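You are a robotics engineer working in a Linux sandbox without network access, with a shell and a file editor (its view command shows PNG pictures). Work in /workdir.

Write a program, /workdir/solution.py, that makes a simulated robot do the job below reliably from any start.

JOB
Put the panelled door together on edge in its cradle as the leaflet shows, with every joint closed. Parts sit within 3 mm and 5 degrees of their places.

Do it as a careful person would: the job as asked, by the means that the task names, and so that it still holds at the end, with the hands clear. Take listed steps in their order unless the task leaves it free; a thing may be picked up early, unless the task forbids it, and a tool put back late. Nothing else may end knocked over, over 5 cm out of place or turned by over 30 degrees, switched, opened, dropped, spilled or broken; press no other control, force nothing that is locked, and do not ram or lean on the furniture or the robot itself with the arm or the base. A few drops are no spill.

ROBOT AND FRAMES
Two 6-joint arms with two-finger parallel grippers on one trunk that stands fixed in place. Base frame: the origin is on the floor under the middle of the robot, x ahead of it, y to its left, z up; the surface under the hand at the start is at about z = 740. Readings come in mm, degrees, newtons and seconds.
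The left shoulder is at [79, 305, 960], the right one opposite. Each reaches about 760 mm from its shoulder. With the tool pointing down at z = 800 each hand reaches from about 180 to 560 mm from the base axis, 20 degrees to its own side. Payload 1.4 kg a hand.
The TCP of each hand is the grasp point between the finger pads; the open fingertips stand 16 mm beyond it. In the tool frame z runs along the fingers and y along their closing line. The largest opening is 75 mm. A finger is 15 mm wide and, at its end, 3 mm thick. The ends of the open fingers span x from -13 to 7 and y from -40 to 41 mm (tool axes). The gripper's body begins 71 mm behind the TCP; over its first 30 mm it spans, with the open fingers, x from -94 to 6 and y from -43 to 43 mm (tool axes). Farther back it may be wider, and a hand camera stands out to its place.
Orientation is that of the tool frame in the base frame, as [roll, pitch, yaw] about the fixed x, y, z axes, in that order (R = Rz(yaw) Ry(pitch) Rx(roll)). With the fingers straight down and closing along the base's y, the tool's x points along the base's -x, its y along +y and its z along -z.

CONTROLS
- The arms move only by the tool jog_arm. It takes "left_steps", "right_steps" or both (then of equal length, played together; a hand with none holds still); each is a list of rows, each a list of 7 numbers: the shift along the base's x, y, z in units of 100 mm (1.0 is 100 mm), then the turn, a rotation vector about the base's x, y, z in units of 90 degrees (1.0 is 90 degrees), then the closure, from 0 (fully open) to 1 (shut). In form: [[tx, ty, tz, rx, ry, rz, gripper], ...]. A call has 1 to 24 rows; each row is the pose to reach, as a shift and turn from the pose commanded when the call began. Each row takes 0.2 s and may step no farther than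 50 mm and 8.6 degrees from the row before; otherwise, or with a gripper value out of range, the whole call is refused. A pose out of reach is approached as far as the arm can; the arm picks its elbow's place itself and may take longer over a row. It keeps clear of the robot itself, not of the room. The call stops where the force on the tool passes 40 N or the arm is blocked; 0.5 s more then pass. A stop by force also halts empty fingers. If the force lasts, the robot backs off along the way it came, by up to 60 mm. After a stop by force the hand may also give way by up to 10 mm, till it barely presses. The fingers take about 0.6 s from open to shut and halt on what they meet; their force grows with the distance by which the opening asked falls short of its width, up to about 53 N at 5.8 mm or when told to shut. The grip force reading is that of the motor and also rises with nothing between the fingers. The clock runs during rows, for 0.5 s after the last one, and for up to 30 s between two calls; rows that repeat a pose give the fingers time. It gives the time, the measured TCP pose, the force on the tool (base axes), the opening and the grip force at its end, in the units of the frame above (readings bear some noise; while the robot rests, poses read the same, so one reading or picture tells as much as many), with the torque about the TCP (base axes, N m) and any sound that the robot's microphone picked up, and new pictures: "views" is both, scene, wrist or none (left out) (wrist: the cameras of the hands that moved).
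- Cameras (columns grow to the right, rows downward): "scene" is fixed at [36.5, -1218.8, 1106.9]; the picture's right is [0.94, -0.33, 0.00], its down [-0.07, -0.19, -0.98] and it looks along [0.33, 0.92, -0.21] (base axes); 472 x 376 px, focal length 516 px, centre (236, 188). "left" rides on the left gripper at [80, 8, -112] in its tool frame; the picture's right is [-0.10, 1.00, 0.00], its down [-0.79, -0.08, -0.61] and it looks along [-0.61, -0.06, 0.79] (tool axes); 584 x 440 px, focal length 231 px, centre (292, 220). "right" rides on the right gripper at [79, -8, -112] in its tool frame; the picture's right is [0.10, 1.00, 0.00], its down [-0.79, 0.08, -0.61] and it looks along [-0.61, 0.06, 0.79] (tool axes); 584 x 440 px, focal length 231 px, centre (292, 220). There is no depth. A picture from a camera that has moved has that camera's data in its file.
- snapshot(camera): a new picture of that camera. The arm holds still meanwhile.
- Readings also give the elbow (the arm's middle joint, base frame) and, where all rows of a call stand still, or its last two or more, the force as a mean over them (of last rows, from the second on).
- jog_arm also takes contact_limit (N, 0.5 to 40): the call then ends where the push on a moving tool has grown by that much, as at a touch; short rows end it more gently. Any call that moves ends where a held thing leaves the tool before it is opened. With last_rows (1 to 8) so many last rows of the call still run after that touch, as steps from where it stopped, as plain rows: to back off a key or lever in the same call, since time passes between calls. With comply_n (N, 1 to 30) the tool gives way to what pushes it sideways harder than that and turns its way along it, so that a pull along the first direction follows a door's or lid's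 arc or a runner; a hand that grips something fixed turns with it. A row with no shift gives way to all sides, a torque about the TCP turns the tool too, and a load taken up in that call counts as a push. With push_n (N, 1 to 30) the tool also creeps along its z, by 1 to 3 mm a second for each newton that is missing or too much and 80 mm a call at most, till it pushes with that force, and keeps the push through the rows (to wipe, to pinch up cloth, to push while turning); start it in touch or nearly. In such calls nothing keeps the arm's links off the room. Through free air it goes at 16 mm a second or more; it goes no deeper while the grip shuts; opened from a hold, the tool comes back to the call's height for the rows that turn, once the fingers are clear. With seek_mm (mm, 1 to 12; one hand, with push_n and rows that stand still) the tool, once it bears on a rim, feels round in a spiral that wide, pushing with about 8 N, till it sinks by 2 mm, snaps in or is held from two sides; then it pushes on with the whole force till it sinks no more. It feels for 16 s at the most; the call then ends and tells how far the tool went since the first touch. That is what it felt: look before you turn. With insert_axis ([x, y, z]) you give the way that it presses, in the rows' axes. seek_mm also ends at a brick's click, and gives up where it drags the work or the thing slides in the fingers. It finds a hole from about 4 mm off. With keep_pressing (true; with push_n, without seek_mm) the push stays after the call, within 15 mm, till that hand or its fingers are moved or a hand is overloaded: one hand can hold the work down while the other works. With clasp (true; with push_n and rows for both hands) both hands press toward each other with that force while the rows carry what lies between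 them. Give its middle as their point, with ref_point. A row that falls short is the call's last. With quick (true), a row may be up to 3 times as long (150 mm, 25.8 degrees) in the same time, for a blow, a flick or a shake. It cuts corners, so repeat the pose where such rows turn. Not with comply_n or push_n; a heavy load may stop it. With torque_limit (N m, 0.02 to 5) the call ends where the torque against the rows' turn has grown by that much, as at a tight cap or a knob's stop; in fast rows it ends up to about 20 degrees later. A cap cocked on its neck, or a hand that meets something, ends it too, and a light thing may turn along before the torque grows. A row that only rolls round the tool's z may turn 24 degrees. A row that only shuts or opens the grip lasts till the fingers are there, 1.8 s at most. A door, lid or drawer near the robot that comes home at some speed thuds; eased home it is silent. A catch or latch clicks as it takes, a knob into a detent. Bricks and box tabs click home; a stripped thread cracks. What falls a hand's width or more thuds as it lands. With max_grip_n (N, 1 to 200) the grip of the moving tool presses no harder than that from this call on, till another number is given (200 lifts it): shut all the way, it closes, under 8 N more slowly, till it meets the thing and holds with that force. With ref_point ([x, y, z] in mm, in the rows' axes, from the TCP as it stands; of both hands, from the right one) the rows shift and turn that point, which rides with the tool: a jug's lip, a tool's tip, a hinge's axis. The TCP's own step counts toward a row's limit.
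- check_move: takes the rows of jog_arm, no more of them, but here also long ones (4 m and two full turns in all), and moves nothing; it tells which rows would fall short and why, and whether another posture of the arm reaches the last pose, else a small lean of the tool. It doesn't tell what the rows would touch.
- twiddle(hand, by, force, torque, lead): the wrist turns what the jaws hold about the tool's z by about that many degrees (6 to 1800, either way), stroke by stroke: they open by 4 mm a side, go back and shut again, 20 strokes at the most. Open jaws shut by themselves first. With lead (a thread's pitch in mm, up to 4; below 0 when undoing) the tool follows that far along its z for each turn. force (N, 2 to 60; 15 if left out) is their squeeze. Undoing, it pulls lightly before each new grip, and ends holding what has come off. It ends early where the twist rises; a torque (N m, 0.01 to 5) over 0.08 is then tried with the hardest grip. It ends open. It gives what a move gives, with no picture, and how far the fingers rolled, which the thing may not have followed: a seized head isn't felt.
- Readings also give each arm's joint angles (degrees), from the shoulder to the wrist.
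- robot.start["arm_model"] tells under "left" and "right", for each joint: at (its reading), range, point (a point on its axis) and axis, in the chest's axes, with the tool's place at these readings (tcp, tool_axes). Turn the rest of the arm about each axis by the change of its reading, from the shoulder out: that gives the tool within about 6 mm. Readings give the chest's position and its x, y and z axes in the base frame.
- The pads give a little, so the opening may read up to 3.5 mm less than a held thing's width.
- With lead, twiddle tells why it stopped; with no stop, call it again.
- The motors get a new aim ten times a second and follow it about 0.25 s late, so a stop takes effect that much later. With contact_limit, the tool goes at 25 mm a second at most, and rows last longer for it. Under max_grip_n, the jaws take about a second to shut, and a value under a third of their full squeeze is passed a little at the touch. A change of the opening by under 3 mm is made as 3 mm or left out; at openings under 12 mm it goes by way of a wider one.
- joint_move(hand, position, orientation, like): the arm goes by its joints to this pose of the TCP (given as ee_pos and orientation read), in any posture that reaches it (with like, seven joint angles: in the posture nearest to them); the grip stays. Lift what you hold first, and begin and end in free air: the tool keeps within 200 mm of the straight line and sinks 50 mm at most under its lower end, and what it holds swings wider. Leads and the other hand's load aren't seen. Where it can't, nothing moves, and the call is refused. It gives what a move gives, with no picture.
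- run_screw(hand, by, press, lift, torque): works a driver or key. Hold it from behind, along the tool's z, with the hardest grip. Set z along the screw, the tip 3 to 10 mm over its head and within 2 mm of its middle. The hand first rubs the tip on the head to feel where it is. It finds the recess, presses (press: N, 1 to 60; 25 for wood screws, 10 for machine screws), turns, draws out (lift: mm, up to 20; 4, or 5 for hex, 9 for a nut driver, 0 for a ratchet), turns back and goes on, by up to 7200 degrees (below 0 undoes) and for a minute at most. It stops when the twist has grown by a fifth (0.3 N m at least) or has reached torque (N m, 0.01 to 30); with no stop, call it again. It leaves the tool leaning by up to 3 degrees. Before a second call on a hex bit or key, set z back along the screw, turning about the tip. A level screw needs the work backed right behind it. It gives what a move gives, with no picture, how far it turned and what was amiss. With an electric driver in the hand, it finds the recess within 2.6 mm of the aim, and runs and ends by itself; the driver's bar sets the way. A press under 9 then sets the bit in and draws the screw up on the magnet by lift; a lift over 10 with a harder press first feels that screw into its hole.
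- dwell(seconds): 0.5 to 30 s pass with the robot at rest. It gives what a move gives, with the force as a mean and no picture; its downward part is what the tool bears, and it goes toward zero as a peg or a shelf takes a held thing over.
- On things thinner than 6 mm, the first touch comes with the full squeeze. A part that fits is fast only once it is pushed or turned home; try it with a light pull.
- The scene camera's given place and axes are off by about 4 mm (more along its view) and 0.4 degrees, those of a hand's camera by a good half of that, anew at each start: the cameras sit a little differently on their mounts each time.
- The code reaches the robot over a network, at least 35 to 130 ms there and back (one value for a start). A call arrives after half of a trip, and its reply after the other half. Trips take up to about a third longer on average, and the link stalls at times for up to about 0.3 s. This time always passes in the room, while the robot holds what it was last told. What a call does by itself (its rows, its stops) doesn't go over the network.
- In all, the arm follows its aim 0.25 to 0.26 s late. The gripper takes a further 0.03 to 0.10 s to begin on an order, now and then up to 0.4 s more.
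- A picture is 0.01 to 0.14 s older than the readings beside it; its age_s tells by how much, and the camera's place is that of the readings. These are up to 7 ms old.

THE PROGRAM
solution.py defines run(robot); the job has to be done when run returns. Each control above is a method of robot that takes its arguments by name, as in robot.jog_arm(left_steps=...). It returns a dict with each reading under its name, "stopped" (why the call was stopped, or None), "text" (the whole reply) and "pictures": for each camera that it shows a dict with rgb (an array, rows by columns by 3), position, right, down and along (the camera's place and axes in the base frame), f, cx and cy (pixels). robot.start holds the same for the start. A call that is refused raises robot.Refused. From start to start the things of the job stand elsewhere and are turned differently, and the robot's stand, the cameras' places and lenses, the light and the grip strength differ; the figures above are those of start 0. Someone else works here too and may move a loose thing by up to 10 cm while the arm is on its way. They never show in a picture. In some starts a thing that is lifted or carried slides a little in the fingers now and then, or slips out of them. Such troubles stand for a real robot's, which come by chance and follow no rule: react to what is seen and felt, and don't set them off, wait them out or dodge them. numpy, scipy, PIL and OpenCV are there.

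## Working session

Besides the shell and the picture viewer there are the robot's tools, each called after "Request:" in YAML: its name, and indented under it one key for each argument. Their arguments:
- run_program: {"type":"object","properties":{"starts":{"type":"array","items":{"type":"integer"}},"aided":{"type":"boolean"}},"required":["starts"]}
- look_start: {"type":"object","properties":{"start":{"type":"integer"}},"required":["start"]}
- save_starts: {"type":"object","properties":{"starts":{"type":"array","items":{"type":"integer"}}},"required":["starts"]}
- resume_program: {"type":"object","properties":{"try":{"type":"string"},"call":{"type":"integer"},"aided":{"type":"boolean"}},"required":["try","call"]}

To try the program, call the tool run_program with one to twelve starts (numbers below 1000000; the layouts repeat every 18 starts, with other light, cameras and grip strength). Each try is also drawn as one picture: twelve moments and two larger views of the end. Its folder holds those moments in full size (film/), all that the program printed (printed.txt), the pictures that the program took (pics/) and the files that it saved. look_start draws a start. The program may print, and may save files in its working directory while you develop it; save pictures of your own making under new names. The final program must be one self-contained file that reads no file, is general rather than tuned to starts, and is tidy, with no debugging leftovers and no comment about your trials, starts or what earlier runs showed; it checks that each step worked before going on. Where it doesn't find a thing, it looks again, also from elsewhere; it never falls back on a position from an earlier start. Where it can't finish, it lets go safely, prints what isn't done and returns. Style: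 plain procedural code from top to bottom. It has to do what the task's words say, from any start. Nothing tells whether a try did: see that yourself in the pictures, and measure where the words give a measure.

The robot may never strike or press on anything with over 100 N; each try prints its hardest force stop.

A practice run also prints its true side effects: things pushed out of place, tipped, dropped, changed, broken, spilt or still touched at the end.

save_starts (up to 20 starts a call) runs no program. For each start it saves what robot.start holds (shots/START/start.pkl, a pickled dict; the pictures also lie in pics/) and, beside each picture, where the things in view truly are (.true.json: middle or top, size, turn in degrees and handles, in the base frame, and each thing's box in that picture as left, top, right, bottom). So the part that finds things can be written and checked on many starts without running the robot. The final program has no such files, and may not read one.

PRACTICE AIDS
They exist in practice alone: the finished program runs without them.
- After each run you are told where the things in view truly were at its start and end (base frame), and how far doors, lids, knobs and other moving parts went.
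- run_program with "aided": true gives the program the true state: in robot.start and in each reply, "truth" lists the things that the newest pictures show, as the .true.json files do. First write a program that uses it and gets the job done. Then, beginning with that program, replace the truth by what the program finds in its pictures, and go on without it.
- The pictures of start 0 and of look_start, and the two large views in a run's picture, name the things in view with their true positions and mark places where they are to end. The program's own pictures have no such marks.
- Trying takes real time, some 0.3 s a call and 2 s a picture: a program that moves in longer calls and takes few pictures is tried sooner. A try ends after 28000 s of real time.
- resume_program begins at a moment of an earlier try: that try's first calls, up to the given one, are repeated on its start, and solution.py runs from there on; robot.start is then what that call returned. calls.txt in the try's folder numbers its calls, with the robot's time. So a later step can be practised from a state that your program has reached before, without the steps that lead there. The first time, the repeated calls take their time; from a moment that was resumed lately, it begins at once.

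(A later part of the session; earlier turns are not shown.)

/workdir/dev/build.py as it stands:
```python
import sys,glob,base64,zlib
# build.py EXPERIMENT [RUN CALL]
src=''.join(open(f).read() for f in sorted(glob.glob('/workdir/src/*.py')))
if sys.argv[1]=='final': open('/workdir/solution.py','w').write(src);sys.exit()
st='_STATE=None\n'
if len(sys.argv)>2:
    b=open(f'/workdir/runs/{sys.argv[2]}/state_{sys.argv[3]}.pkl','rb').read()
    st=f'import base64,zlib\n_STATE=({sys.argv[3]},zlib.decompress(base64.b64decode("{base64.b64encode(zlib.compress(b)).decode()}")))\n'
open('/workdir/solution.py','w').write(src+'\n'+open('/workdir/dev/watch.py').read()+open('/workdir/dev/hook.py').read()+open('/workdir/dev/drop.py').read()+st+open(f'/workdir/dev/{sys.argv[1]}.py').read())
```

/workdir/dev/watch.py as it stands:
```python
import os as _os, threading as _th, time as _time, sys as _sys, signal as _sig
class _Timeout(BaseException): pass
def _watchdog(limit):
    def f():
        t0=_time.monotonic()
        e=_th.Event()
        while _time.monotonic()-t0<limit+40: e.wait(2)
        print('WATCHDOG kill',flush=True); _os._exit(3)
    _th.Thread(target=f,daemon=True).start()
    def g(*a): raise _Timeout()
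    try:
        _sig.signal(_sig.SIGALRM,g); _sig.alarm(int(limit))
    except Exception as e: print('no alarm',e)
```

```bash
cd /workdir; for s in 0 1 2 4; do echo == $s; grep -E 'DROP|tracked|dragged|TRACE|PRINT|STOP|turn|end' runs/039_start$s/out.txt | cut -c1-170; done
```

```text
== 0
[42] MARK DROP bottom stile [453. -24. 815.]
[43] MARK PRINT Trying again: the bottom stile has slipped out of the left hand.
[43] TRACE notice_drop:721 < send:740 < set_fingers:837 < move:2327 < travel:785 < bring:1854 < put_in:2063 < run:2164
[67] MARK tracked bottom stile True [549.  32. 758.] [ 0. -0.  1.] truth off 13.0 tilt 0
[184] MARK DROP first rail [495. -81. 911.]
[185] MARK PRINT Trying again: the first rail has slipped out of the right hand.
[185] TRACE notice_drop:721 < send:740 < set_fingers:837 < move:2327 < travel:785 < bring:1854 < put_in:2063 < run:2164
[208] MARK tracked first rail True [ 389. -146.  775.] [ 0.93 -0.09 -0.35] truth off 9.7 tilt 70
[253] MARK DROP second rail [ 407. -306.  874.]
[254] MARK PRINT Trying again: the second rail has slipped out of the right hand.
[254] TRACE notice_drop:721 < send:740 < set_fingers:837 < move:2327 < travel:785 < hand_over:1782 < run:2162
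[278] MARK tracked second rail True [ 385. -398.  758.] [-0.  1. -0.] truth off 6.7 tilt 90
[343] MARK DROP muntin [ 516. -254.  957.]
[344] MARK PRINT Trying again: the muntin has slipped out of the right hand.
[344] TRACE notice_drop:721 < send:740 < set_fingers:837 < move:2327 < travel:785 < bring:1854 < put_in:2063 < run:2164
[367] MARK tracked muntin True [ 470. -300.  750.] [-1. -0. -0.] truth off 8.9 tilt 90
[578] MARK DROP top stile [562. 161. 935.]
[579] MARK PRINT Trying again: the top stile has slipped out of the left hand.
[579] TRACE notice_drop:721 < send:740 < set_fingers:837 < move:2327 < travel:785 < bring:1854 < put_in:2063 < run:2164
[604] MARK tracked top stile True [529. 261. 758.] [-0.  0.  1.] truth off 14.6 tilt 180
[663] MARK PRINT The door is together.
[663] MARK end t=1213.7 cpu=158 real=784 checks=415
== 1
[40] MARK DROP bottom stile [371.  69. 817.]
[41] MARK PRINT Trying again: the bottom stile has slipped out of the left hand.
[41] TRACE notice_drop:721 < send:740 < set_fingers:837 < move:2327 < travel:785 < bring:1854 < put_in:2063 < run:2164
[63] MARK tracked bottom stile True [387.  38. 784.] [-1.    0.   -0.03] truth off 8.6 tilt 90
[153] MARK DROP first rail [416. -21. 873.]
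[154] MARK PRINT Trying again: the first rail has slipped out of the right hand.
[154] TRACE notice_drop:721 < send:740 < set_fingers:837 < move:2327 < travel:785 < bring:1854 < put_in:2063 < run:2164
[179] MARK tracked first rail True [ 338. -142.  750.] [-1.  0.  0.] truth off 7.7 tilt 90
[237] MARK DROP second rail [ 307. -169.  854.]
[238] MARK PRINT Trying again: the second rail has slipped out of the right hand.
[238] TRACE notice_drop:721 < send:740 < set_fingers:837 < move:2327 < travel:785 < hand_over:1782 < run:2162
[262] MARK tracked second rail True [ 314. -295.  750.] [ 1.    0.02 -0.  ] truth off 6.2 tilt 90
[328] MARK DROP muntin [ 274. -263.  809.]
[329] MARK PRINT Trying again: the muntin has slipped out of the right hand.
[329] TRACE notice_drop:721 < send:740 < set_fingers:837 < move:2327 < travel:785 < bring:1854 < put_in:2063 < run:2164
[351] MARK tracked muntin True [ 269. -244.  750.] [-1. -0. -0.] truth off 5.8 tilt 90
[359] STOPPED stopped in row 7 (right hand): the held thing left the tool; the commanded pose is now the measured one
[359] MARK PRINT Trying again: the muntin has slipped out of the right hand.
[359] TRACE notice_drop:721 < send:740 < move:764 < move:2251 < move:2328 < glide:804 < fetch:1772 < run:2160
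[383] MARK tracked muntin True [ 269. -243.  750.] [-1. -0. -0.] truth off 6.0 tilt 90
[717] MARK DROP top stile [ 482.  337. 1029.]
[718] MARK PRINT Trying again: the top stile has slipped out of the left hand.
[718] TRACE notice_drop:721 < send:740 < set_fingers:837 < move:2327 < travel:785 < bring:1854 < put_in:2063 < run:2164
[742] MARK tracked top stile True [465. 344. 752.] [-1.    0.01 -0.01] truth off 9.4 tilt 90
[856] MARK PRINT The door is together.
[856] MARK end t=1607.7 cpu=183 real=1022 checks=586
== 2
[39] MARK DROP bottom stile [380. 233. 813.]
[40] MARK PRINT Trying again: the bottom stile has slipped out of the left hand.
[40] TRACE notice_drop:721 < send:740 < set_fingers:837 < move:2327 < travel:785 < bring:1854 < put_in:2063 < run:2164
[63] MARK tracked bottom stile True [352. 247. 758.] [-0.  0.  1.] truth off 11.3 tilt 0
[134] MARK DROP first rail [440. -14. 867.]
[135] MARK PRINT Trying again: the first rail has slipped out of the right hand.
[135] TRACE notice_drop:721 < send:740 < set_fingers:837 < move:2327 < travel:785 < bring:1854 < put_in:2063 < run:2164
[158] MARK tracked first rail True [396. -52. 774.] [-0.94  0.01  0.35] truth off 12.1 tilt 69
[208] MARK DROP second rail [ 474. -206.  862.]
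[209] MARK PRINT Trying again: the second rail has slipped out of the right hand.
[209] TRACE notice_drop:721 < send:740 < set_fingers:837 < move:2327 < travel:785 < hand_over:1782 < run:2162
[233] MARK tracked second rail True [ 437. -293.  758.] [ 0. -1.  0.] truth off 16.5 tilt 90
[294] MARK DROP muntin [ 474. -186.  826.]
[295] MARK PRINT Trying again: the muntin has slipped out of the right hand.
[295] TRACE notice_drop:721 < send:740 < set_fingers:837 < move:2327 < travel:785 < hand_over:1782 < run:2162
[319] MARK tracked muntin True [ 410. -241.  750.] [-1.   -0.01 -0.  ] truth off 14.4 tilt 90
[672] MARK DROP top stile [572. 410. 967.]
[673] MARK PRINT Trying again: the top stile has slipped out of the left hand.
[673] TRACE notice_drop:721 < send:740 < set_fingers:837 < move:2327 < travel:785 < bring:1854 < put_in:2063 < run:2164
[702] MARK tracked top stile True [517. 474. 760.] [-0.01 -0.    1.  ] truth off 20.4 tilt 180
[750] MARK PRINT The door is together.
[750] MARK end t=1360.2 cpu=168 real=878 checks=499
== 4
[54] MARK tracked second rail True [260.  19. 750.] [-1. -0.  0.] truth off 7.1 tilt 90
[69] MARK DROP bottom stile [445. 337. 831.]
[70] MARK PRINT Trying again: the bottom stile has slipped out of the left hand.
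[70] TRACE notice_drop:721 < send:740 < set_fingers:837 < move:2327 < travel:785 < bring:1854 < put_in:2063 < run:2164
[94] MARK tracked bottom stile True [387. 395. 758.] [-0. -0.  1.] truth off 15.5 tilt 0
[166] MARK DROP first rail [367. -39. 872.]
[167] MARK PRINT Trying again: the first rail has slipped out of the right hand.
[167] TRACE notice_drop:721 < send:740 < set_fingers:837 < move:2327 < travel:785 < hand_over:1782 < run:2162
[191] MARK tracked first rail True [354. -47. 750.] [ 1.   -0.01 -0.  ] truth off 7.8 tilt 90
[256] STOPPED stopped in row 7 (left hand): the held thing left the tool; the commanded pose is now the measured one
[256] MARK PRINT Trying again: the second rail has slipped out of the left hand.
[256] TRACE notice_drop:721 < send:740 < move:764 < move:2251 < move:2328 < glide:804 < fetch:1772 < run:2160
[282] MARK tracked second rail True [261.  15. 750.] [-1. -0. -0.] truth off 7.0 tilt 90
[297] MARK DROP second rail [325.  42. 904.]
[298] MARK PRINT Trying again: the second rail has slipped out of the left hand.
[298] TRACE notice_drop:721 < send:740 < set_fingers:837 < move:2327 < travel:785 < hand_over:1782 < run:2162
[321] MARK tracked second rail True [297.  22. 760.] [ 0.01  1.   -0.03] truth off 8.0 tilt 88
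[385] MARK DROP muntin [427. -79. 895.]
[386] MARK PRINT Trying again: the muntin has slipped out of the left hand.
[386] TRACE notice_drop:721 < send:740 < set_fingers:837 < move:2327 < travel:785 < bring:1854 < put_in:2063 < run:2164
[411] MARK tracked muntin True [ 394. -107.  756.] [-0.  1.  0.] truth off 9.2 tilt 90
[422] MARK PRINT Trying again: there is no free way for the left hand.
[422] TRACE travel:782 < reach_for:1601 < close_on:1619 < hand_over:1788 < run:2162
[670] MARK DROP top stile [ 560.  390. 1036.]
[671] MARK PRINT Trying again: the top stile has slipped out of the left hand.
[671] TRACE notice_drop:721 < send:740 < set_fingers:837 < move:2327 < travel:785 < bring:1854 < put_in:2063 < run:2164
[695] MARK tracked top stile True [470. 520. 750.] [-1.  0. -0.] truth off 19.4 tilt 90
[799] MARK PRINT The door is together.
[799] MARK end t=1591.1 cpu=206 real=988 checks=505
```

```bash
cd /workdir; cp -r src old/src_039; python3 dev/build.py ex11; tail -3 solution.py
```

```text
_wrap('drag',lambda S,r,n:P('MARK dragged',n,r,where(S,n)[:3,3].round(0)))
_wrap('inspect',lambda S,r,n:P('inspected',n,'%.2f'%r,where(S,n)[2,:3].round(2)))
_STATE=None
```

Request:
run_program:
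  starts: [120,121,122,123,124,125,126,127,128,129,130,131]

```text
start 120: the program ran to its end; ended at 785 s after 774 calls; force stops 0; side effects: none; picture: runs/040_start120/film.png
truly, at the start (base frame, mm): ash stile middle [417.0, 230.0, 758.0], turned 23.0 degrees; ash stile middle [485.0, 373.0, 758.0], turned 9.0 degrees; ash rail middle [343.0, -151.0, 750.0], turned -120.0 degrees; ash rail middle [452.0, -406.0, 750.0], turned -125.0 degrees; ash muntin middle [348.0, -248.0, 750.0], turned -91.0 degrees; walnut panel middle [621.0, -274.0, 823.0], turned -53.0 degrees; walnut panel middle [663.0, -243.0, 823.0], turned -53.0 degrees; panel holder middle [642.0, -259.0, 752.0], turned -53.0 degrees
truly, at the end (base frame, mm): ash stile middle [470.0, 20.0, 770.0], turned -90.0 degrees; ash stile middle [470.0, 20.0, 944.0], turned -90.0 degrees; ash rail middle [470.0, 142.0, 857.0], turned -90.0 degrees; walnut panel middle [470.0, 80.0, 856.0], turned 90.0 degrees; model drawer middle [552.0, 646.0, 760.0], turned -93.0 degrees
The door is together.

start 121: the program ran to its end; ended at 870 s after 856 calls; force stops 0; side effects: none; picture: runs/040_start121/film.png
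truly, at the start (base frame, mm): ash stile middle [306.0, 219.0, 758.0], turned -165.0 degrees; ash stile middle [354.0, 339.0, 758.0], turned -3.0 degrees; ash rail middle [267.0, -245.0, 750.0], turned -100.0 degrees; ash rail middle [258.0, -443.0, 750.0], turned -78.0 degrees; ash muntin middle [274.0, -330.0, 750.0], turned -90.0 degrees; walnut panel middle [425.0, -318.0, 823.0], turned -76.0 degrees; walnut panel middle [476.0, -305.0, 823.0], turned -76.0 degrees; model drawer middle [339.0, 595.0, 760.0], turned -90.0 degrees; model drawer middle [226.0, 595.0, 760.0], turned -87.0 degrees; model drawer middle [452.0, 595.0, 760.0], turned -93.0 degrees; narrow model backboard middle [311.0, 725.0, 793.0], turned -90.0 degrees; striped model door middle [269.0, 725.0, 793.0], turned -90.0 degrees; narrow model backboard middle [349.0, 725.0, 793.0], turned -90.0 degrees; striped model door middle [231.0, 725.0, 793.0], turned -90.0 degrees; wide model backboard middle [387.0, 725.0, 793.0], turned -90.0 degrees; panel holder middle [450.0, -311.0, 752.0], turned -76.0 degrees
truly, at the end (base frame, mm): ash stile middle [370.0, -30.0, 770.0], turned 90.0 degrees; ash stile middle [370.0, -29.0, 944.0], turned -90.0 degrees; ash rail middle [370.0, 93.0, 857.0], turned -90.0 degrees; ash rail middle [370.0, -151.0, 857.0], turned 90.0 degrees; ash muntin middle [370.0, -30.0, 857.0], turned 90.0 degrees; walnut panel middle [370.0, 31.0, 856.0], turned -90.0 degrees; walnut panel middle [370.0, -90.0, 856.0], turned 90.0 degrees; model drawer middle [226.0, 595.0, 760.0], turned -87.0 degrees; model drawer middle [339.0, 595.0, 760.0], turned -90.0 degrees; striped model door middle [231.0, 725.0, 793.0], turned -90.0 degrees; striped model door middle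 [269.0, 725.0, 793.0], turned -90.0 degrees; narrow model backboard middle [311.0, 725.0, 793.0], turned -90.0 degrees; narrow model backboard middle [349.0, 725.0, 793.0], turned -90.0 degrees; wide model backboard middle [387.0, 725.0, 793.0], turned -90.0 degrees; model drawer middle [452.0, 595.0, 760.0], turned -93.0 degrees; back holder middle [330.0, 725.0, 753.0], turned -90.0 degrees
The door is together.

start 122: the program ran to its end; ended at 945 s after 982 calls; force stops 0; side effects: none; picture: runs/040_start122/film.png
truly, at the start (base frame, mm): ash stile middle [345.0, 138.0, 758.0], turned -68.0 degrees; ash stile middle [400.0, 386.0, 758.0], turned 1.0 degrees; ash rail middle [338.0, -181.0, 750.0], turned -93.0 degrees; ash rail middle [358.0, -320.0, 750.0], turned -103.0 degrees; ash muntin middle [359.0, -243.0, 750.0], turned -92.0 degrees; walnut panel middle [646.0, -178.0, 823.0], turned -87.0 degrees; walnut panel middle [697.0, -175.0, 823.0], turned -87.0 degrees; panel holder middle [672.0, -176.0, 752.0], turned -87.0 degrees; leaflet middle [713.0, 141.0, 873.0], turned -82.0 degrees
truly, at the end (base frame, mm): ash stile middle [470.0, 70.0, 770.0], turned -90.0 degrees; ash stile middle [470.0, 70.0, 944.0], turned -90.0 degrees; ash rail middle [470.0, -52.0, 857.0], turned 90.0 degrees; ash rail middle [470.0, 192.0, 857.0], turned -90.0 degrees; ash muntin middle [470.0, 70.0, 857.0], turned -90.0 degrees; walnut panel middle [470.0, 130.0, 856.0], turned -90.0 degrees; walnut panel middle [470.0, 11.0, 856.0], turned -90.0 degrees
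The door is together.

start 123: the program ran to its end; ended at 1153 s after 1431 calls; force stops 0; side effects: none; picture: runs/040_start123/film.png
truly, at the start (base frame, mm): ash stile middle [464.0, 332.0, 758.0], turned 150.0 degrees; ash stile middle [445.0, 487.0, 758.0], turned -7.0 degrees; ash rail middle [305.0, -127.0, 750.0], turned -82.0 degrees; ash rail middle [413.0, -317.0, 750.0], turned -96.0 degrees; ash muntin middle [410.0, -231.0, 750.0], turned -95.0 degrees; walnut panel middle [511.0, -98.0, 823.0], turned -94.0 degrees; walnut panel middle [563.0, -102.0, 823.0], turned -94.0 degrees; panel holder middle [537.0, -100.0, 752.0], turned -94.0 degrees; leaflet middle [732.0, 147.0, 873.0], turned -90.0 degrees
truly, at the end (base frame, mm): ash stile middle [420.0, 120.0, 770.0], turned 90.0 degrees; ash stile middle [420.0, 119.0, 944.0], turned -90.0 degrees; ash rail middle [420.0, 241.0, 857.0], turned -90.0 degrees; walnut panel middle [420.0, 180.0, 856.0], turned -90.0 degrees
The door is together.

start 124: the program ran to its end; ended at 734 s after 621 calls; force stops 0; side effects: none; picture: runs/040_start124/film.png
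truly, at the start (base frame, mm): ash stile middle [307.0, 257.0, 758.0], turned 89.0 degrees; ash stile middle [433.0, 462.0, 758.0], turned -10.0 degrees; ash rail middle [341.0, -90.0, 750.0], turned -114.0 degrees; ash rail middle [434.0, -283.0, 750.0], turned -91.0 degrees; ash muntin middle [283.0, -220.0, 750.0], turned -88.0 degrees; walnut panel middle [530.0, -147.0, 823.0], turned -74.0 degrees; walnut panel middle [580.0, -133.0, 823.0], turned -74.0 degrees; panel holder middle [555.0, -140.0, 752.0], turned -74.0 degrees
truly, at the end (base frame, mm): ash stile middle [420.0, 120.0, 770.0], turned 90.0 degrees; ash stile middle [420.0, 120.0, 944.0], turned 90.0 degrees; ash rail middle [420.0, 242.0, 857.0], turned -90.0 degrees; ash rail middle [420.0, -2.0, 857.0], turned 90.0 degrees; ash muntin middle [420.0, 120.0, 857.0], turned -90.0 degrees; walnut panel middle [420.0, 179.0, 856.0], turned -90.0 degrees; walnut panel middle [419.0, 60.0, 856.0], turned -90.0 degrees; model drawer middle [389.0, 745.0, 760.0], turned -90.0 degrees
The door is together.

start 125: the program ran to its end; ended at 1100 s after 1202 calls; force stops 0; side effects: none; picture: runs/040_start125/film.png
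truly, at the start (base frame, mm): ash stile middle [324.0, 594.0, 758.0], turned -154.0 degrees; ash stile middle [334.0, 349.0, 758.0], turned 21.0 degrees; ash rail middle [344.0, -100.0, 750.0], turned -99.0 degrees; ash rail middle [367.0, -304.0, 750.0], turned -125.0 degrees; ash muntin middle [389.0, -184.0, 750.0], turned -78.0 degrees; walnut panel middle [532.0, -141.0, 823.0], turned -88.0 degrees; walnut panel middle [584.0, -139.0, 823.0], turned -88.0 degrees; leaflet middle [680.0, 230.0, 873.0], turned -96.0 degrees; panel holder middle [558.0, -140.0, 752.0], turned -88.0 degrees
truly, at the end (base frame, mm): ash stile middle [370.0, 121.0, 770.0], turned 90.0 degrees; ash stile middle [370.0, 120.0, 944.0], turned -90.0 degrees; ash rail middle [370.0, 242.0, 857.0], turned -90.0 degrees; ash rail middle [370.0, -2.0, 857.0], turned 90.0 degrees; ash muntin middle [370.0, 120.0, 857.0], turned 90.0 degrees; walnut panel middle [370.0, 181.0, 856.0], turned -90.0 degrees; walnut panel middle [370.0, 61.0, 856.0], turned 90.0 degrees; model drawer middle [226.0, 745.0, 760.0], turned -87.0 degrees; model drawer middle [339.0, 745.0, 760.0], turned -90.0 degrees; model drawer middle [452.0, 746.0, 760.0], turned -93.0 degrees
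The door is together.

start 126: the program ran to its end; ended at 742 s after 639 calls; force stops 0; side effects: none; picture: runs/040_start126/film.png
truly, at the start (base frame, mm): ash stile middle [597.0, 9.0, 758.0], turned -73.0 degrees; ash stile middle [494.0, 339.0, 758.0], turned 25.0 degrees; ash rail middle [348.0, -213.0, 750.0], turned -106.0 degrees; ash rail middle [339.0, -420.0, 750.0], turned -97.0 degrees; ash muntin middle [338.0, -339.0, 750.0], turned -78.0 degrees; walnut panel middle [544.0, -334.0, 823.0], turned -123.0 degrees; walnut panel middle [588.0, -362.0, 823.0], turned -123.0 degrees; model drawer middle [326.0, 595.0, 760.0], turned -87.0 degrees; model drawer middle [439.0, 595.0, 760.0], turned -90.0 degrees; striped model door middle [331.0, 725.0, 793.0], turned -90.0 degrees; model drawer middle [552.0, 596.0, 760.0], turned -93.0 degrees; striped model door middle [369.0, 725.0, 793.0], turned -90.0 degrees; narrow model backboard middle [411.0, 725.0, 793.0], turned -90.0 degrees; panel holder middle [566.0, -348.0, 752.0], turned -123.0 degrees; narrow model backboard middle [449.0, 725.0, 793.0], turned -90.0 degrees; back holder middle [430.0, 725.0, 753.0], turned -90.0 degrees
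truly, at the end (base frame, mm): ash stile middle [470.0, -30.0, 770.0], turned -90.0 degrees; ash stile middle [470.0, -30.0, 944.0], turned -90.0 degrees; ash rail middle [470.0, 92.0, 857.0], turned -90.0 degrees; ash rail middle [470.0, -152.0, 857.0], turned 90.0 degrees; ash muntin middle [470.0, -30.0, 857.0], turned -90.0 degrees; walnut panel middle [470.0, 31.0, 856.0], turned -90.0 degrees; walnut panel middle [470.0, -91.0, 856.0], turned -90.0 degrees; model drawer middle [439.0, 595.0, 760.0], turned -90.0 degrees; narrow model backboard middle [449.0, 725.0, 793.0], turned -90.0 degrees; back holder middle [430.0, 725.0, 753.0], turned -90.0 degrees; wide model backboard middle [487.0, 725.0, 793.0], turned -90.0 degrees; model drawer middle [552.0, 596.0, 760.0], turned -93.0 degrees; wide model backboard middle [525.0, 725.0, 793.0], turned -90.0 degrees; panel holder middle [565.0, -348.0, 752.0], turned -124.0 degrees
Trying again: something is in the way of the left hand.
The door is together.

start 127: the program ran to its end; ended at 1080 s after 1158 calls; force stops 0; side effects: none; picture: runs/040_start127/film.png
truly, at the start (base frame, mm): ash stile middle [258.0, 57.0, 758.0], turned -84.0 degrees; ash stile middle [418.0, 417.0, 758.0], turned 17.0 degrees; ash rail middle [294.0, -136.0, 750.0], turned -90.0 degrees; ash rail middle [334.0, -365.0, 750.0], turned -79.0 degrees; ash muntin middle [263.0, -231.0, 750.0], turned -115.0 degrees; walnut panel middle [447.0, -241.0, 823.0], turned -67.0 degrees; walnut panel middle [495.0, -221.0, 823.0], turned -67.0 degrees; leaflet middle [600.0, 85.0, 873.0], turned -86.0 degrees; panel holder middle [471.0, -231.0, 752.0], turned -67.0 degrees
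truly, at the end (base frame, mm): ash stile middle [370.0, 70.0, 770.0], turned 90.0 degrees; ash stile middle [370.0, 70.0, 944.0], turned -90.0 degrees; ash rail middle [370.0, 192.0, 857.0], turned -90.0 degrees; ash rail middle [370.0, -52.0, 857.0], turned 90.0 degrees; ash muntin middle [370.0, 70.0, 857.0], turned -90.0 degrees; walnut panel middle [370.0, 130.0, 856.0], turned 90.0 degrees; walnut panel middle [370.0, 9.0, 856.0], turned 90.0 degrees; panel holder middle [470.0, -231.0, 752.0], turned -67.0 degrees
Trying again: the bottom stile has slipped out of the left hand.
The door is together.

start 128: the program ran to its end; ended at 826 s after 821 calls; force stops 0; side effects: none; picture: runs/040_start128/film.png
truly, at the start (base frame, mm): ash stile middle [341.0, 245.0, 758.0], turned -127.0 degrees; ash stile middle [406.0, 425.0, 758.0], turned 3.0 degrees; ash rail middle [366.0, -121.0, 750.0], turned -99.0 degrees; ash rail middle [354.0, -349.0, 750.0], turned -91.0 degrees; ash muntin middle [393.0, -265.0, 750.0], turned -85.0 degrees; walnut panel middle [539.0, -269.0, 823.0], turned -107.0 degrees; walnut panel middle [589.0, -284.0, 823.0], turned -107.0 degrees
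truly, at the end (base frame, mm): ash stile middle [470.0, 70.0, 770.0], turned 90.0 degrees; ash stile middle [470.0, 70.0, 944.0], turned -90.0 degrees; ash rail middle [470.0, 192.0, 857.0], turned -90.0 degrees; ash rail middle [470.0, -52.0, 857.0], turned 90.0 degrees; ash muntin middle [470.0, 70.0, 857.0], turned 90.0 degrees; walnut panel middle [470.0, 130.0, 856.0], turned -90.0 degrees; walnut panel middle [469.0, 11.0, 856.0], turned -90.0 degrees; model drawer middle [326.0, 695.0, 760.0], turned -87.0 degrees; model drawer middle [439.0, 695.0, 760.0], turned -90.0 degrees; striped model door middle [331.0, 825.0, 793.0], turned -90.0 degrees; striped model door middle [369.0, 825.0, 793.0], turned -90.0 degrees; narrow model backboard middle [411.0, 825.0, 793.0], turned -90.0 degrees
The door is together.

start 129: the program ran to its end; ended at 962 s after 1037 calls; force stops 0; side effects: none; picture: runs/040_start129/film.png
truly, at the start (base frame, mm): ash stile middle [549.0, 30.0, 758.0], turned -91.0 degrees; ash stile middle [560.0, 311.0, 758.0], turned -13.0 degrees; ash rail middle [432.0, -258.0, 750.0], turned -105.0 degrees; ash rail middle [431.0, -454.0, 750.0], turned -72.0 degrees; ash muntin middle [433.0, -369.0, 750.0], turned -92.0 degrees; walnut panel middle [633.0, -328.0, 823.0], turned -122.0 degrees; walnut panel middle [677.0, -356.0, 823.0], turned -122.0 degrees; model drawer middle [326.0, 595.0, 760.0], turned -87.0 degrees; model drawer middle [439.0, 595.0, 760.0], turned -90.0 degrees; striped model door middle [331.0, 725.0, 793.0], turned -90.0 degrees; model drawer middle [552.0, 595.0, 760.0], turned -93.0 degrees; striped model door middle [369.0, 725.0, 793.0], turned -90.0 degrees;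 narrow model backboard middle [411.0, 725.0, 793.0], turned -90.0 degrees; narrow model backboard middle [449.0, 725.0, 793.0], turned -90.0 degrees; back holder middle [430.0, 725.0, 753.0], turned -90.0 degrees; wide model backboard middle [487.0, 725.0, 793.0], turned -90.0 degrees
truly, at the end (base frame, mm): ash stile middle [470.0, -30.0, 770.0], turned -90.0 degrees; ash stile middle [470.0, -29.0, 944.0], turned -90.0 degrees; ash rail middle [470.0, 93.0, 857.0], turned -90.0 degrees; ash rail middle [470.0, -151.0, 857.0], turned 90.0 degrees; ash muntin middle [470.0, -29.0, 857.0], turned -90.0 degrees; walnut panel middle [470.0, 30.0, 856.0], turned -90.0 degrees; walnut panel middle [470.0, -90.0, 856.0], turned -90.0 degrees; model drawer middle [326.0, 595.0, 760.0], turned -87.0 degrees; striped model door middle [331.0, 725.0, 793.0], turned -90.0 degrees; striped model door middle [369.0, 725.0, 793.0], turned -90.0 degrees; model drawer middle [439.0, 595.0, 760.0], turned -90.0 degrees; narrow model backboard middle [411.0, 725.0, 793.0], turned -90.0 degrees; narrow model backboard middle [449.0, 725.0, 793.0], turned -90.0 degrees; back holder middle [430.0, 725.0, 753.0], turned -90.0 degrees; wide model backboard middle [487.0, 725.0, 793.0], turned -90.0 degrees; model drawer middle [552.0, 595.0, 760.0], turned -93.0 degrees
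The door is together.

start 130: the program ran to its end; ended at 906 s after 744 calls; force stops 0; side effects: none; picture: runs/040_start130/film.png
truly, at the start (base frame, mm): ash stile middle [388.0, 395.0, 758.0], turned -7.0 degrees; ash stile middle [391.0, 483.0, 758.0], turned 8.0 degrees; ash rail middle [302.0, -63.0, 750.0], turned -94.0 degrees; ash rail middle [348.0, -222.0, 750.0], turned -75.0 degrees; ash muntin middle [360.0, -124.0, 750.0], turned -93.0 degrees; walnut panel middle [516.0, -107.0, 823.0], turned -118.0 degrees; walnut panel middle [561.0, -132.0, 823.0], turned -118.0 degrees; panel holder middle [539.0, -119.0, 752.0], turned -118.0 degrees; leaflet middle [682.0, 313.0, 873.0], turned -99.0 degrees
truly, at the end (base frame, mm): ash stile middle [420.0, 170.0, 770.0], turned -90.0 degrees; ash stile middle [420.0, 170.0, 944.0], turned 90.0 degrees; ash rail middle [420.0, 292.0, 857.0], turned -90.0 degrees; ash muntin middle [420.0, 170.0, 857.0], turned 90.0 degrees; walnut panel middle [420.0, 231.0, 856.0], turned 90.0 degrees; walnut panel middle [420.0, 110.0, 856.0], turned -90.0 degrees; model drawer middle [276.0, 795.0, 760.0], turned -87.0 degrees
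The door is together.

start 131: the program ran to its end; ended at 888 s after 831 calls; force stops 0; side effects: none; picture: runs/040_start131/film.png
truly, at the start (base frame, mm): ash stile middle [615.0, 158.0, 758.0], turned 104.0 degrees; ash stile middle [523.0, 384.0, 758.0], turned -5.0 degrees; ash rail middle [355.0, -48.0, 750.0], turned -85.0 degrees; ash rail middle [494.0, -253.0, 750.0], turned -69.0 degrees; ash muntin middle [384.0, -168.0, 750.0], turned -90.0 degrees; walnut panel middle [556.0, -97.0, 823.0], turned -98.0 degrees; walnut panel middle [607.0, -104.0, 823.0], turned -98.0 degrees; panel holder middle [581.0, -101.0, 752.0], turned -98.0 degrees; model drawer middle [326.0, 795.0, 760.0], turned -87.0 degrees
truly, at the end (base frame, mm): ash stile middle [470.0, 170.0, 944.0], turned -90.0 degrees; ash rail middle [470.0, 48.0, 857.0], turned 90.0 degrees; walnut panel middle [470.0, 110.0, 856.0], turned -90.0 degrees; model drawer middle [326.0, 795.0, 760.0], turned -87.0 degrees
The door is together.
```

```bash
cd /workdir; python3 dev/stats.py '040*'; ls runs/040_start120 | head -30; ls runs/040_start120/film
```

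```text
040_start120 L12 OK 785s bs:w fr:Ps/w sr:hPs/w mm:Ps/w fp:PcPPcPPc/ sp:Pc/ ts:Pc/w
040_start121 L13 OK 869s bs:w fr:hP/w sr:hPss/w mm:hPs/w fp:hPcc/ sp:PcP/ ts:Pc/w
040_start122 L14 OK 945s bs:w fr:Ps/w sr:Ps/w mm:Ps/w fp:PcPcPcPcPcPc/ sp:Pc/ ts:Pc/w
040_start123 L15 OK 1152s bs:w fr:Ps/w sr:hPs/w mm:Ps/w fp:PcPPcPPPcPXPcPcPcc/ sp:Pc/Pc/ ts:PPc/w
040_start124 L16 OK 734s bs:w fr:Ps/w sr:hPPs/w mm:Ps/w fp:P/ sp:Pc/ ts:PccccPccc/ww
040_start125 L17 OK 1099s bs:w fr:Ps/w sr:hPs/w mm:hPssPs/w fp:PcPcPPPc/Pc/ sp:hPc/ ts:PccccPccccPc/w
040_start126 L0  OK 742s ss:| bs:w fr:Ps/w sr:hPs/w mm:Ps/w fp:Pc/ sp:P/ ts:PPPc/w
040_start127 L1  OK 1079s bs:|hw fr:PPs/w sr:hPss/w mm:Ps/w fp:PcP/ sp:PcPcPcPcPc/ ts:Pc/w
040_start128 L2  OK 825s bs:w fr:Pss/w sr:hPss/w mm:hPssP/w fp:P/ sp:PcPc/ ts:Pc/w
040_start129 L3  OK 961s bs:w fr:Pss/w sr:hPPPs/w mm:PssPs/w fp:Pc/ sp:Pc/ ts:PccccPPcPPccccPc/w
040_start130 L4  OK 905s bs:w fr:hP/w sr:hPs/w mm:Ps/w fp:hhPc/ sp:PPc/ ts:Pc/w
040_start131 L5  OK 887s bs:w fr:hP/w sr:P/w mm:Ps/w fp:hPPc/ sp:PPPPcPcPc/ ts:Pc/w
calls.txt
film
film.png
log.pkl
out.txt
pics
printed.txt
solution.py
state_104.pkl
state_125.pkl
state_128.pkl
state_139.pkl
state_156.pkl
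state_178.pkl
state_182.pkl
state_191.pkl
state_214.pkl
state_218.pkl
state_240.pkl
state_354.pkl
state_356.pkl
state_373.pkl
state_38.pkl
state_421.pkl
state_424.pkl
state_434.pkl
state_461.pkl
state_465.pkl
state_49.pkl
state_90.pkl
00_0s.png
01_41s.png
02_66s.png
03_105s.png
04_148s.png
05_187s.png
06_267s.png
07_334s.png
08_461s.png
09_632s.png
10_702s.png
11_785s.png
```

View /workdir/runs/040_start131/film.png

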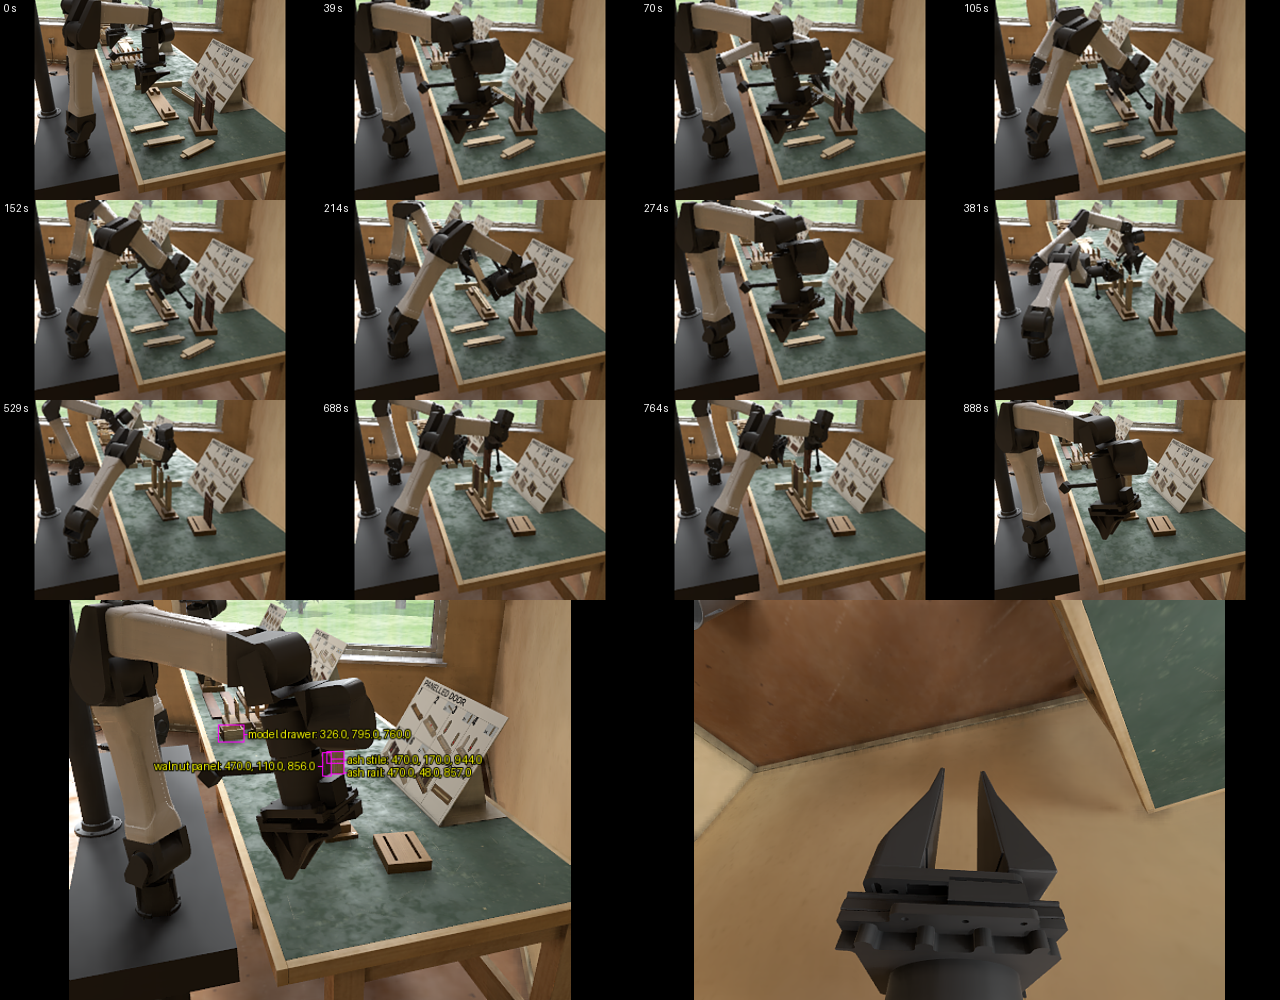

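```bash
cd /workdir; ls runs/040_start131/pics | tail -4; cat > dev/last.py <<'E'
import sys,glob,cv2,numpy as np
ims=[]
for d in sorted(glob.glob('/workdir/runs/'+sys.argv[1]),key=lambda d:int(d.split('start')[1])):
    f=sorted(glob.glob(d+'/pics/*.png'),key=lambda f:int(f.split('/')[-1].split('_')[0]))[-1]
    im=cv2.imread(f)[:300,92:492].copy();cv2.putText(im,d.split('start')[1],(5,290),0,0.7,(0,255,255),2);ims.append(im)
while len(ims)%4: ims.append(0*ims[0])
cv2.imwrite('/workdir/dev/s.png',np.vstack([np.hstack(ims[i:i+4]) for i in range(0,len(ims),4)]))
E
python3 dev/last.py '040*'
```

```text
868_right.json
868_right.png
876_right.json
876_right.png
```

View /workdir/dev/s.png

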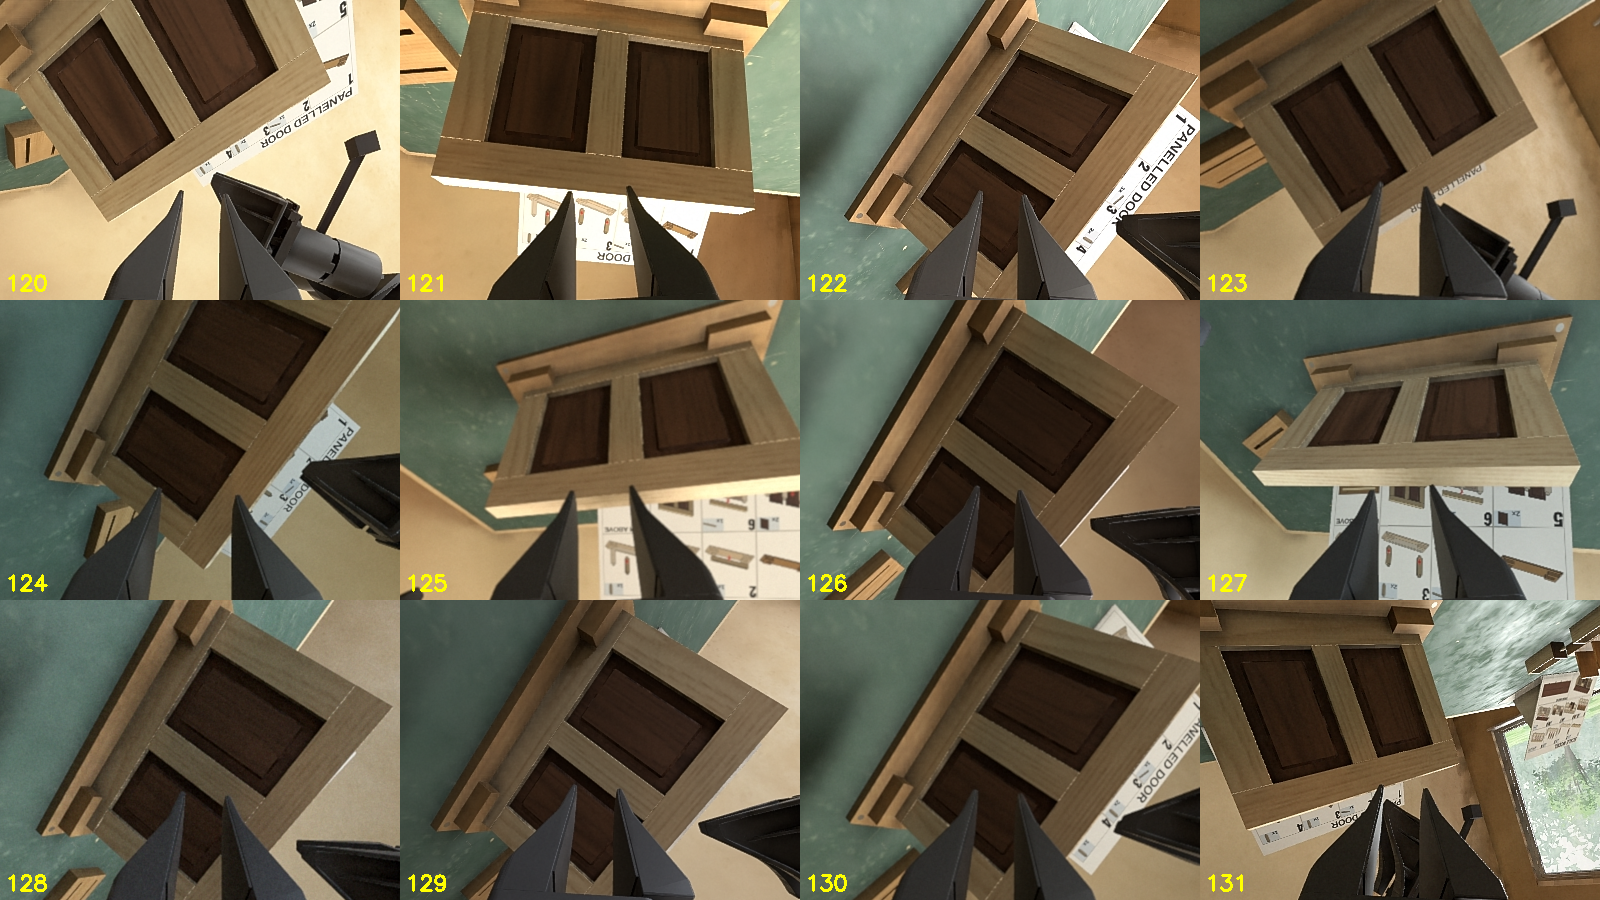

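```bash
cd /workdir; cat dev/t3.py; cat dev/t61.py; cat dev/sub.py
```

```text
exec(open('/workdir/dev/base.py').read())
def world(s):
    st=pickle.load(open(f'/workdir/shots/{s}/start.pkl','rb'));W=truth_world(s)
    S=new_state(SimpleNamespace(start=st));take_readings(S,st)
    for n,T in W.items(): define(S,n,T,(.5,.5,.2,.2,.2,.4))
    A=apply(W['bottom stile'],[(0,140,0),(0,-140,0)])
    x=max(CR[s][0]+280,*[p[0]+40 for p in A if abs(p[1]-CR[s][1]-40)<230],0)
    define(S,'leaflet',pose(rot(30*EY),(x,CR[s][1]+60,740)),(1,1,.2,.2,.2,.4))
    S.left_end=max(corners(S,n)[:,1].max() for n in STILES)+80
    return S
def desc(o,goal=pose()):
    if not o: return '----NONE----'
    c=o.cost;hs=o.hand[0]
    while o.then: o=o.then;hs+=o.hand[0]
    g=inv(o.flip)@o.grasp;T=goal@g;z=T[:3,2]
    return f"{hs} c{c:.1f} p{g[1,3]:.0f},{g[2,3]:.0f} dir{np.degrees(np.arctan2(z[1],z[0])):.0f}/{np.degrees(np.arccos(-z[2])):.0f}{'u' if T[2,0]>.01 else ''} h{o.height:.0f}"
if __name__=='__main__':
  for s in map(int,sys.argv[1].split(',')) if len(sys.argv)>1 else range(18):
    S=world(s);o=[];t=time.time()
    for n in SEATS:
        o.append(desc(plan_part(S,n),seat(S,n)));define(S,n,seat(S,n),.1)
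    print(s,CR[s],f'{time.time()-t:.0f}s',' | '.join(o),flush=True)
exec(open('/workdir/dev/t3.py').read().split("if __name__")[0])
G0=np.array([flip@tool((0,y,z),yaw,tilt) for flip in FLIPS for yaw in (90,-90) for tilt in range(-100,101,10) for y in (-38,-20,0,20,38) for z in (63,45,20)])
G0=G0[(gap(hand_balls(23),G0,as_boxes([(MODELS['panel'],pose())]))>3)]
print(len(G0))
for s in (13,3,11,10,1,14,17,15,4,8):
    S=world(s);cx,cy=CR[s]
    for n in list(SEATS)[:5]: define(S,n,seat(S,n),.1)
    FIXTURES=blocks([(cx-245,1100,cy-535,1100,600,TABLE),STAND,(-45,45,-45,45,865,1700)]+[(15,105,k*255,k*345,865,1000) for k in BOTH])
    name='second panel';o=[]
    spots=[(x,cy-535+22) for x in range(cx-245+25,600,70)]+[(cx-245+22,y) for y in (-300,-100,100,300)]
    for p in spots:
        r=[]
        for pitch in (0,12,24):
            w=[]
            for yaw in (0,45,90,135):
                T=pose(rot(yaw*EZ)@rot(90*EY),(*p,745.5));define(S,name,T,.1);best=np.inf
                P_=T@G0;ax=np.cross(EZ,P_[:,:3,2]);P_[:,:3,:3]=Rot.from_rotvec(pitch*ax,degrees=True).as_matrix()@P_[:,:3,:3]
                for h in HANDS:
                    poses=pick_poses(P_);boxes=obstacles(S,skip=name);c=awkward(S,h,poses);k=np.isfinite(c)
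                    if not k.any(): continue
                    c[k]+=crowded(poses[k,0],boxes)
                    f=cheapest(c,lambda k:np.all(clearance(S,h,solve(S,h,poses[k,:3]),hand_balls(35),boxes)>(3,5,8)),1)
                    if f: best=min(best,c[f[0]])
                w.append('%d'%min(best,9) if np.isfinite(best) else '.')
            r.append(''.join(w))
        o.append('(%d,%d)'%p+'/'.join(r))
    print(s,CR[s],' '.join(o),flush=True)
def sub(f,a,b):
    f='/workdir/'+f;s=open(f).read();assert s.count(a)==1,(f,a,s.count(a));open(f,'w').write(s.replace(a,b))
```

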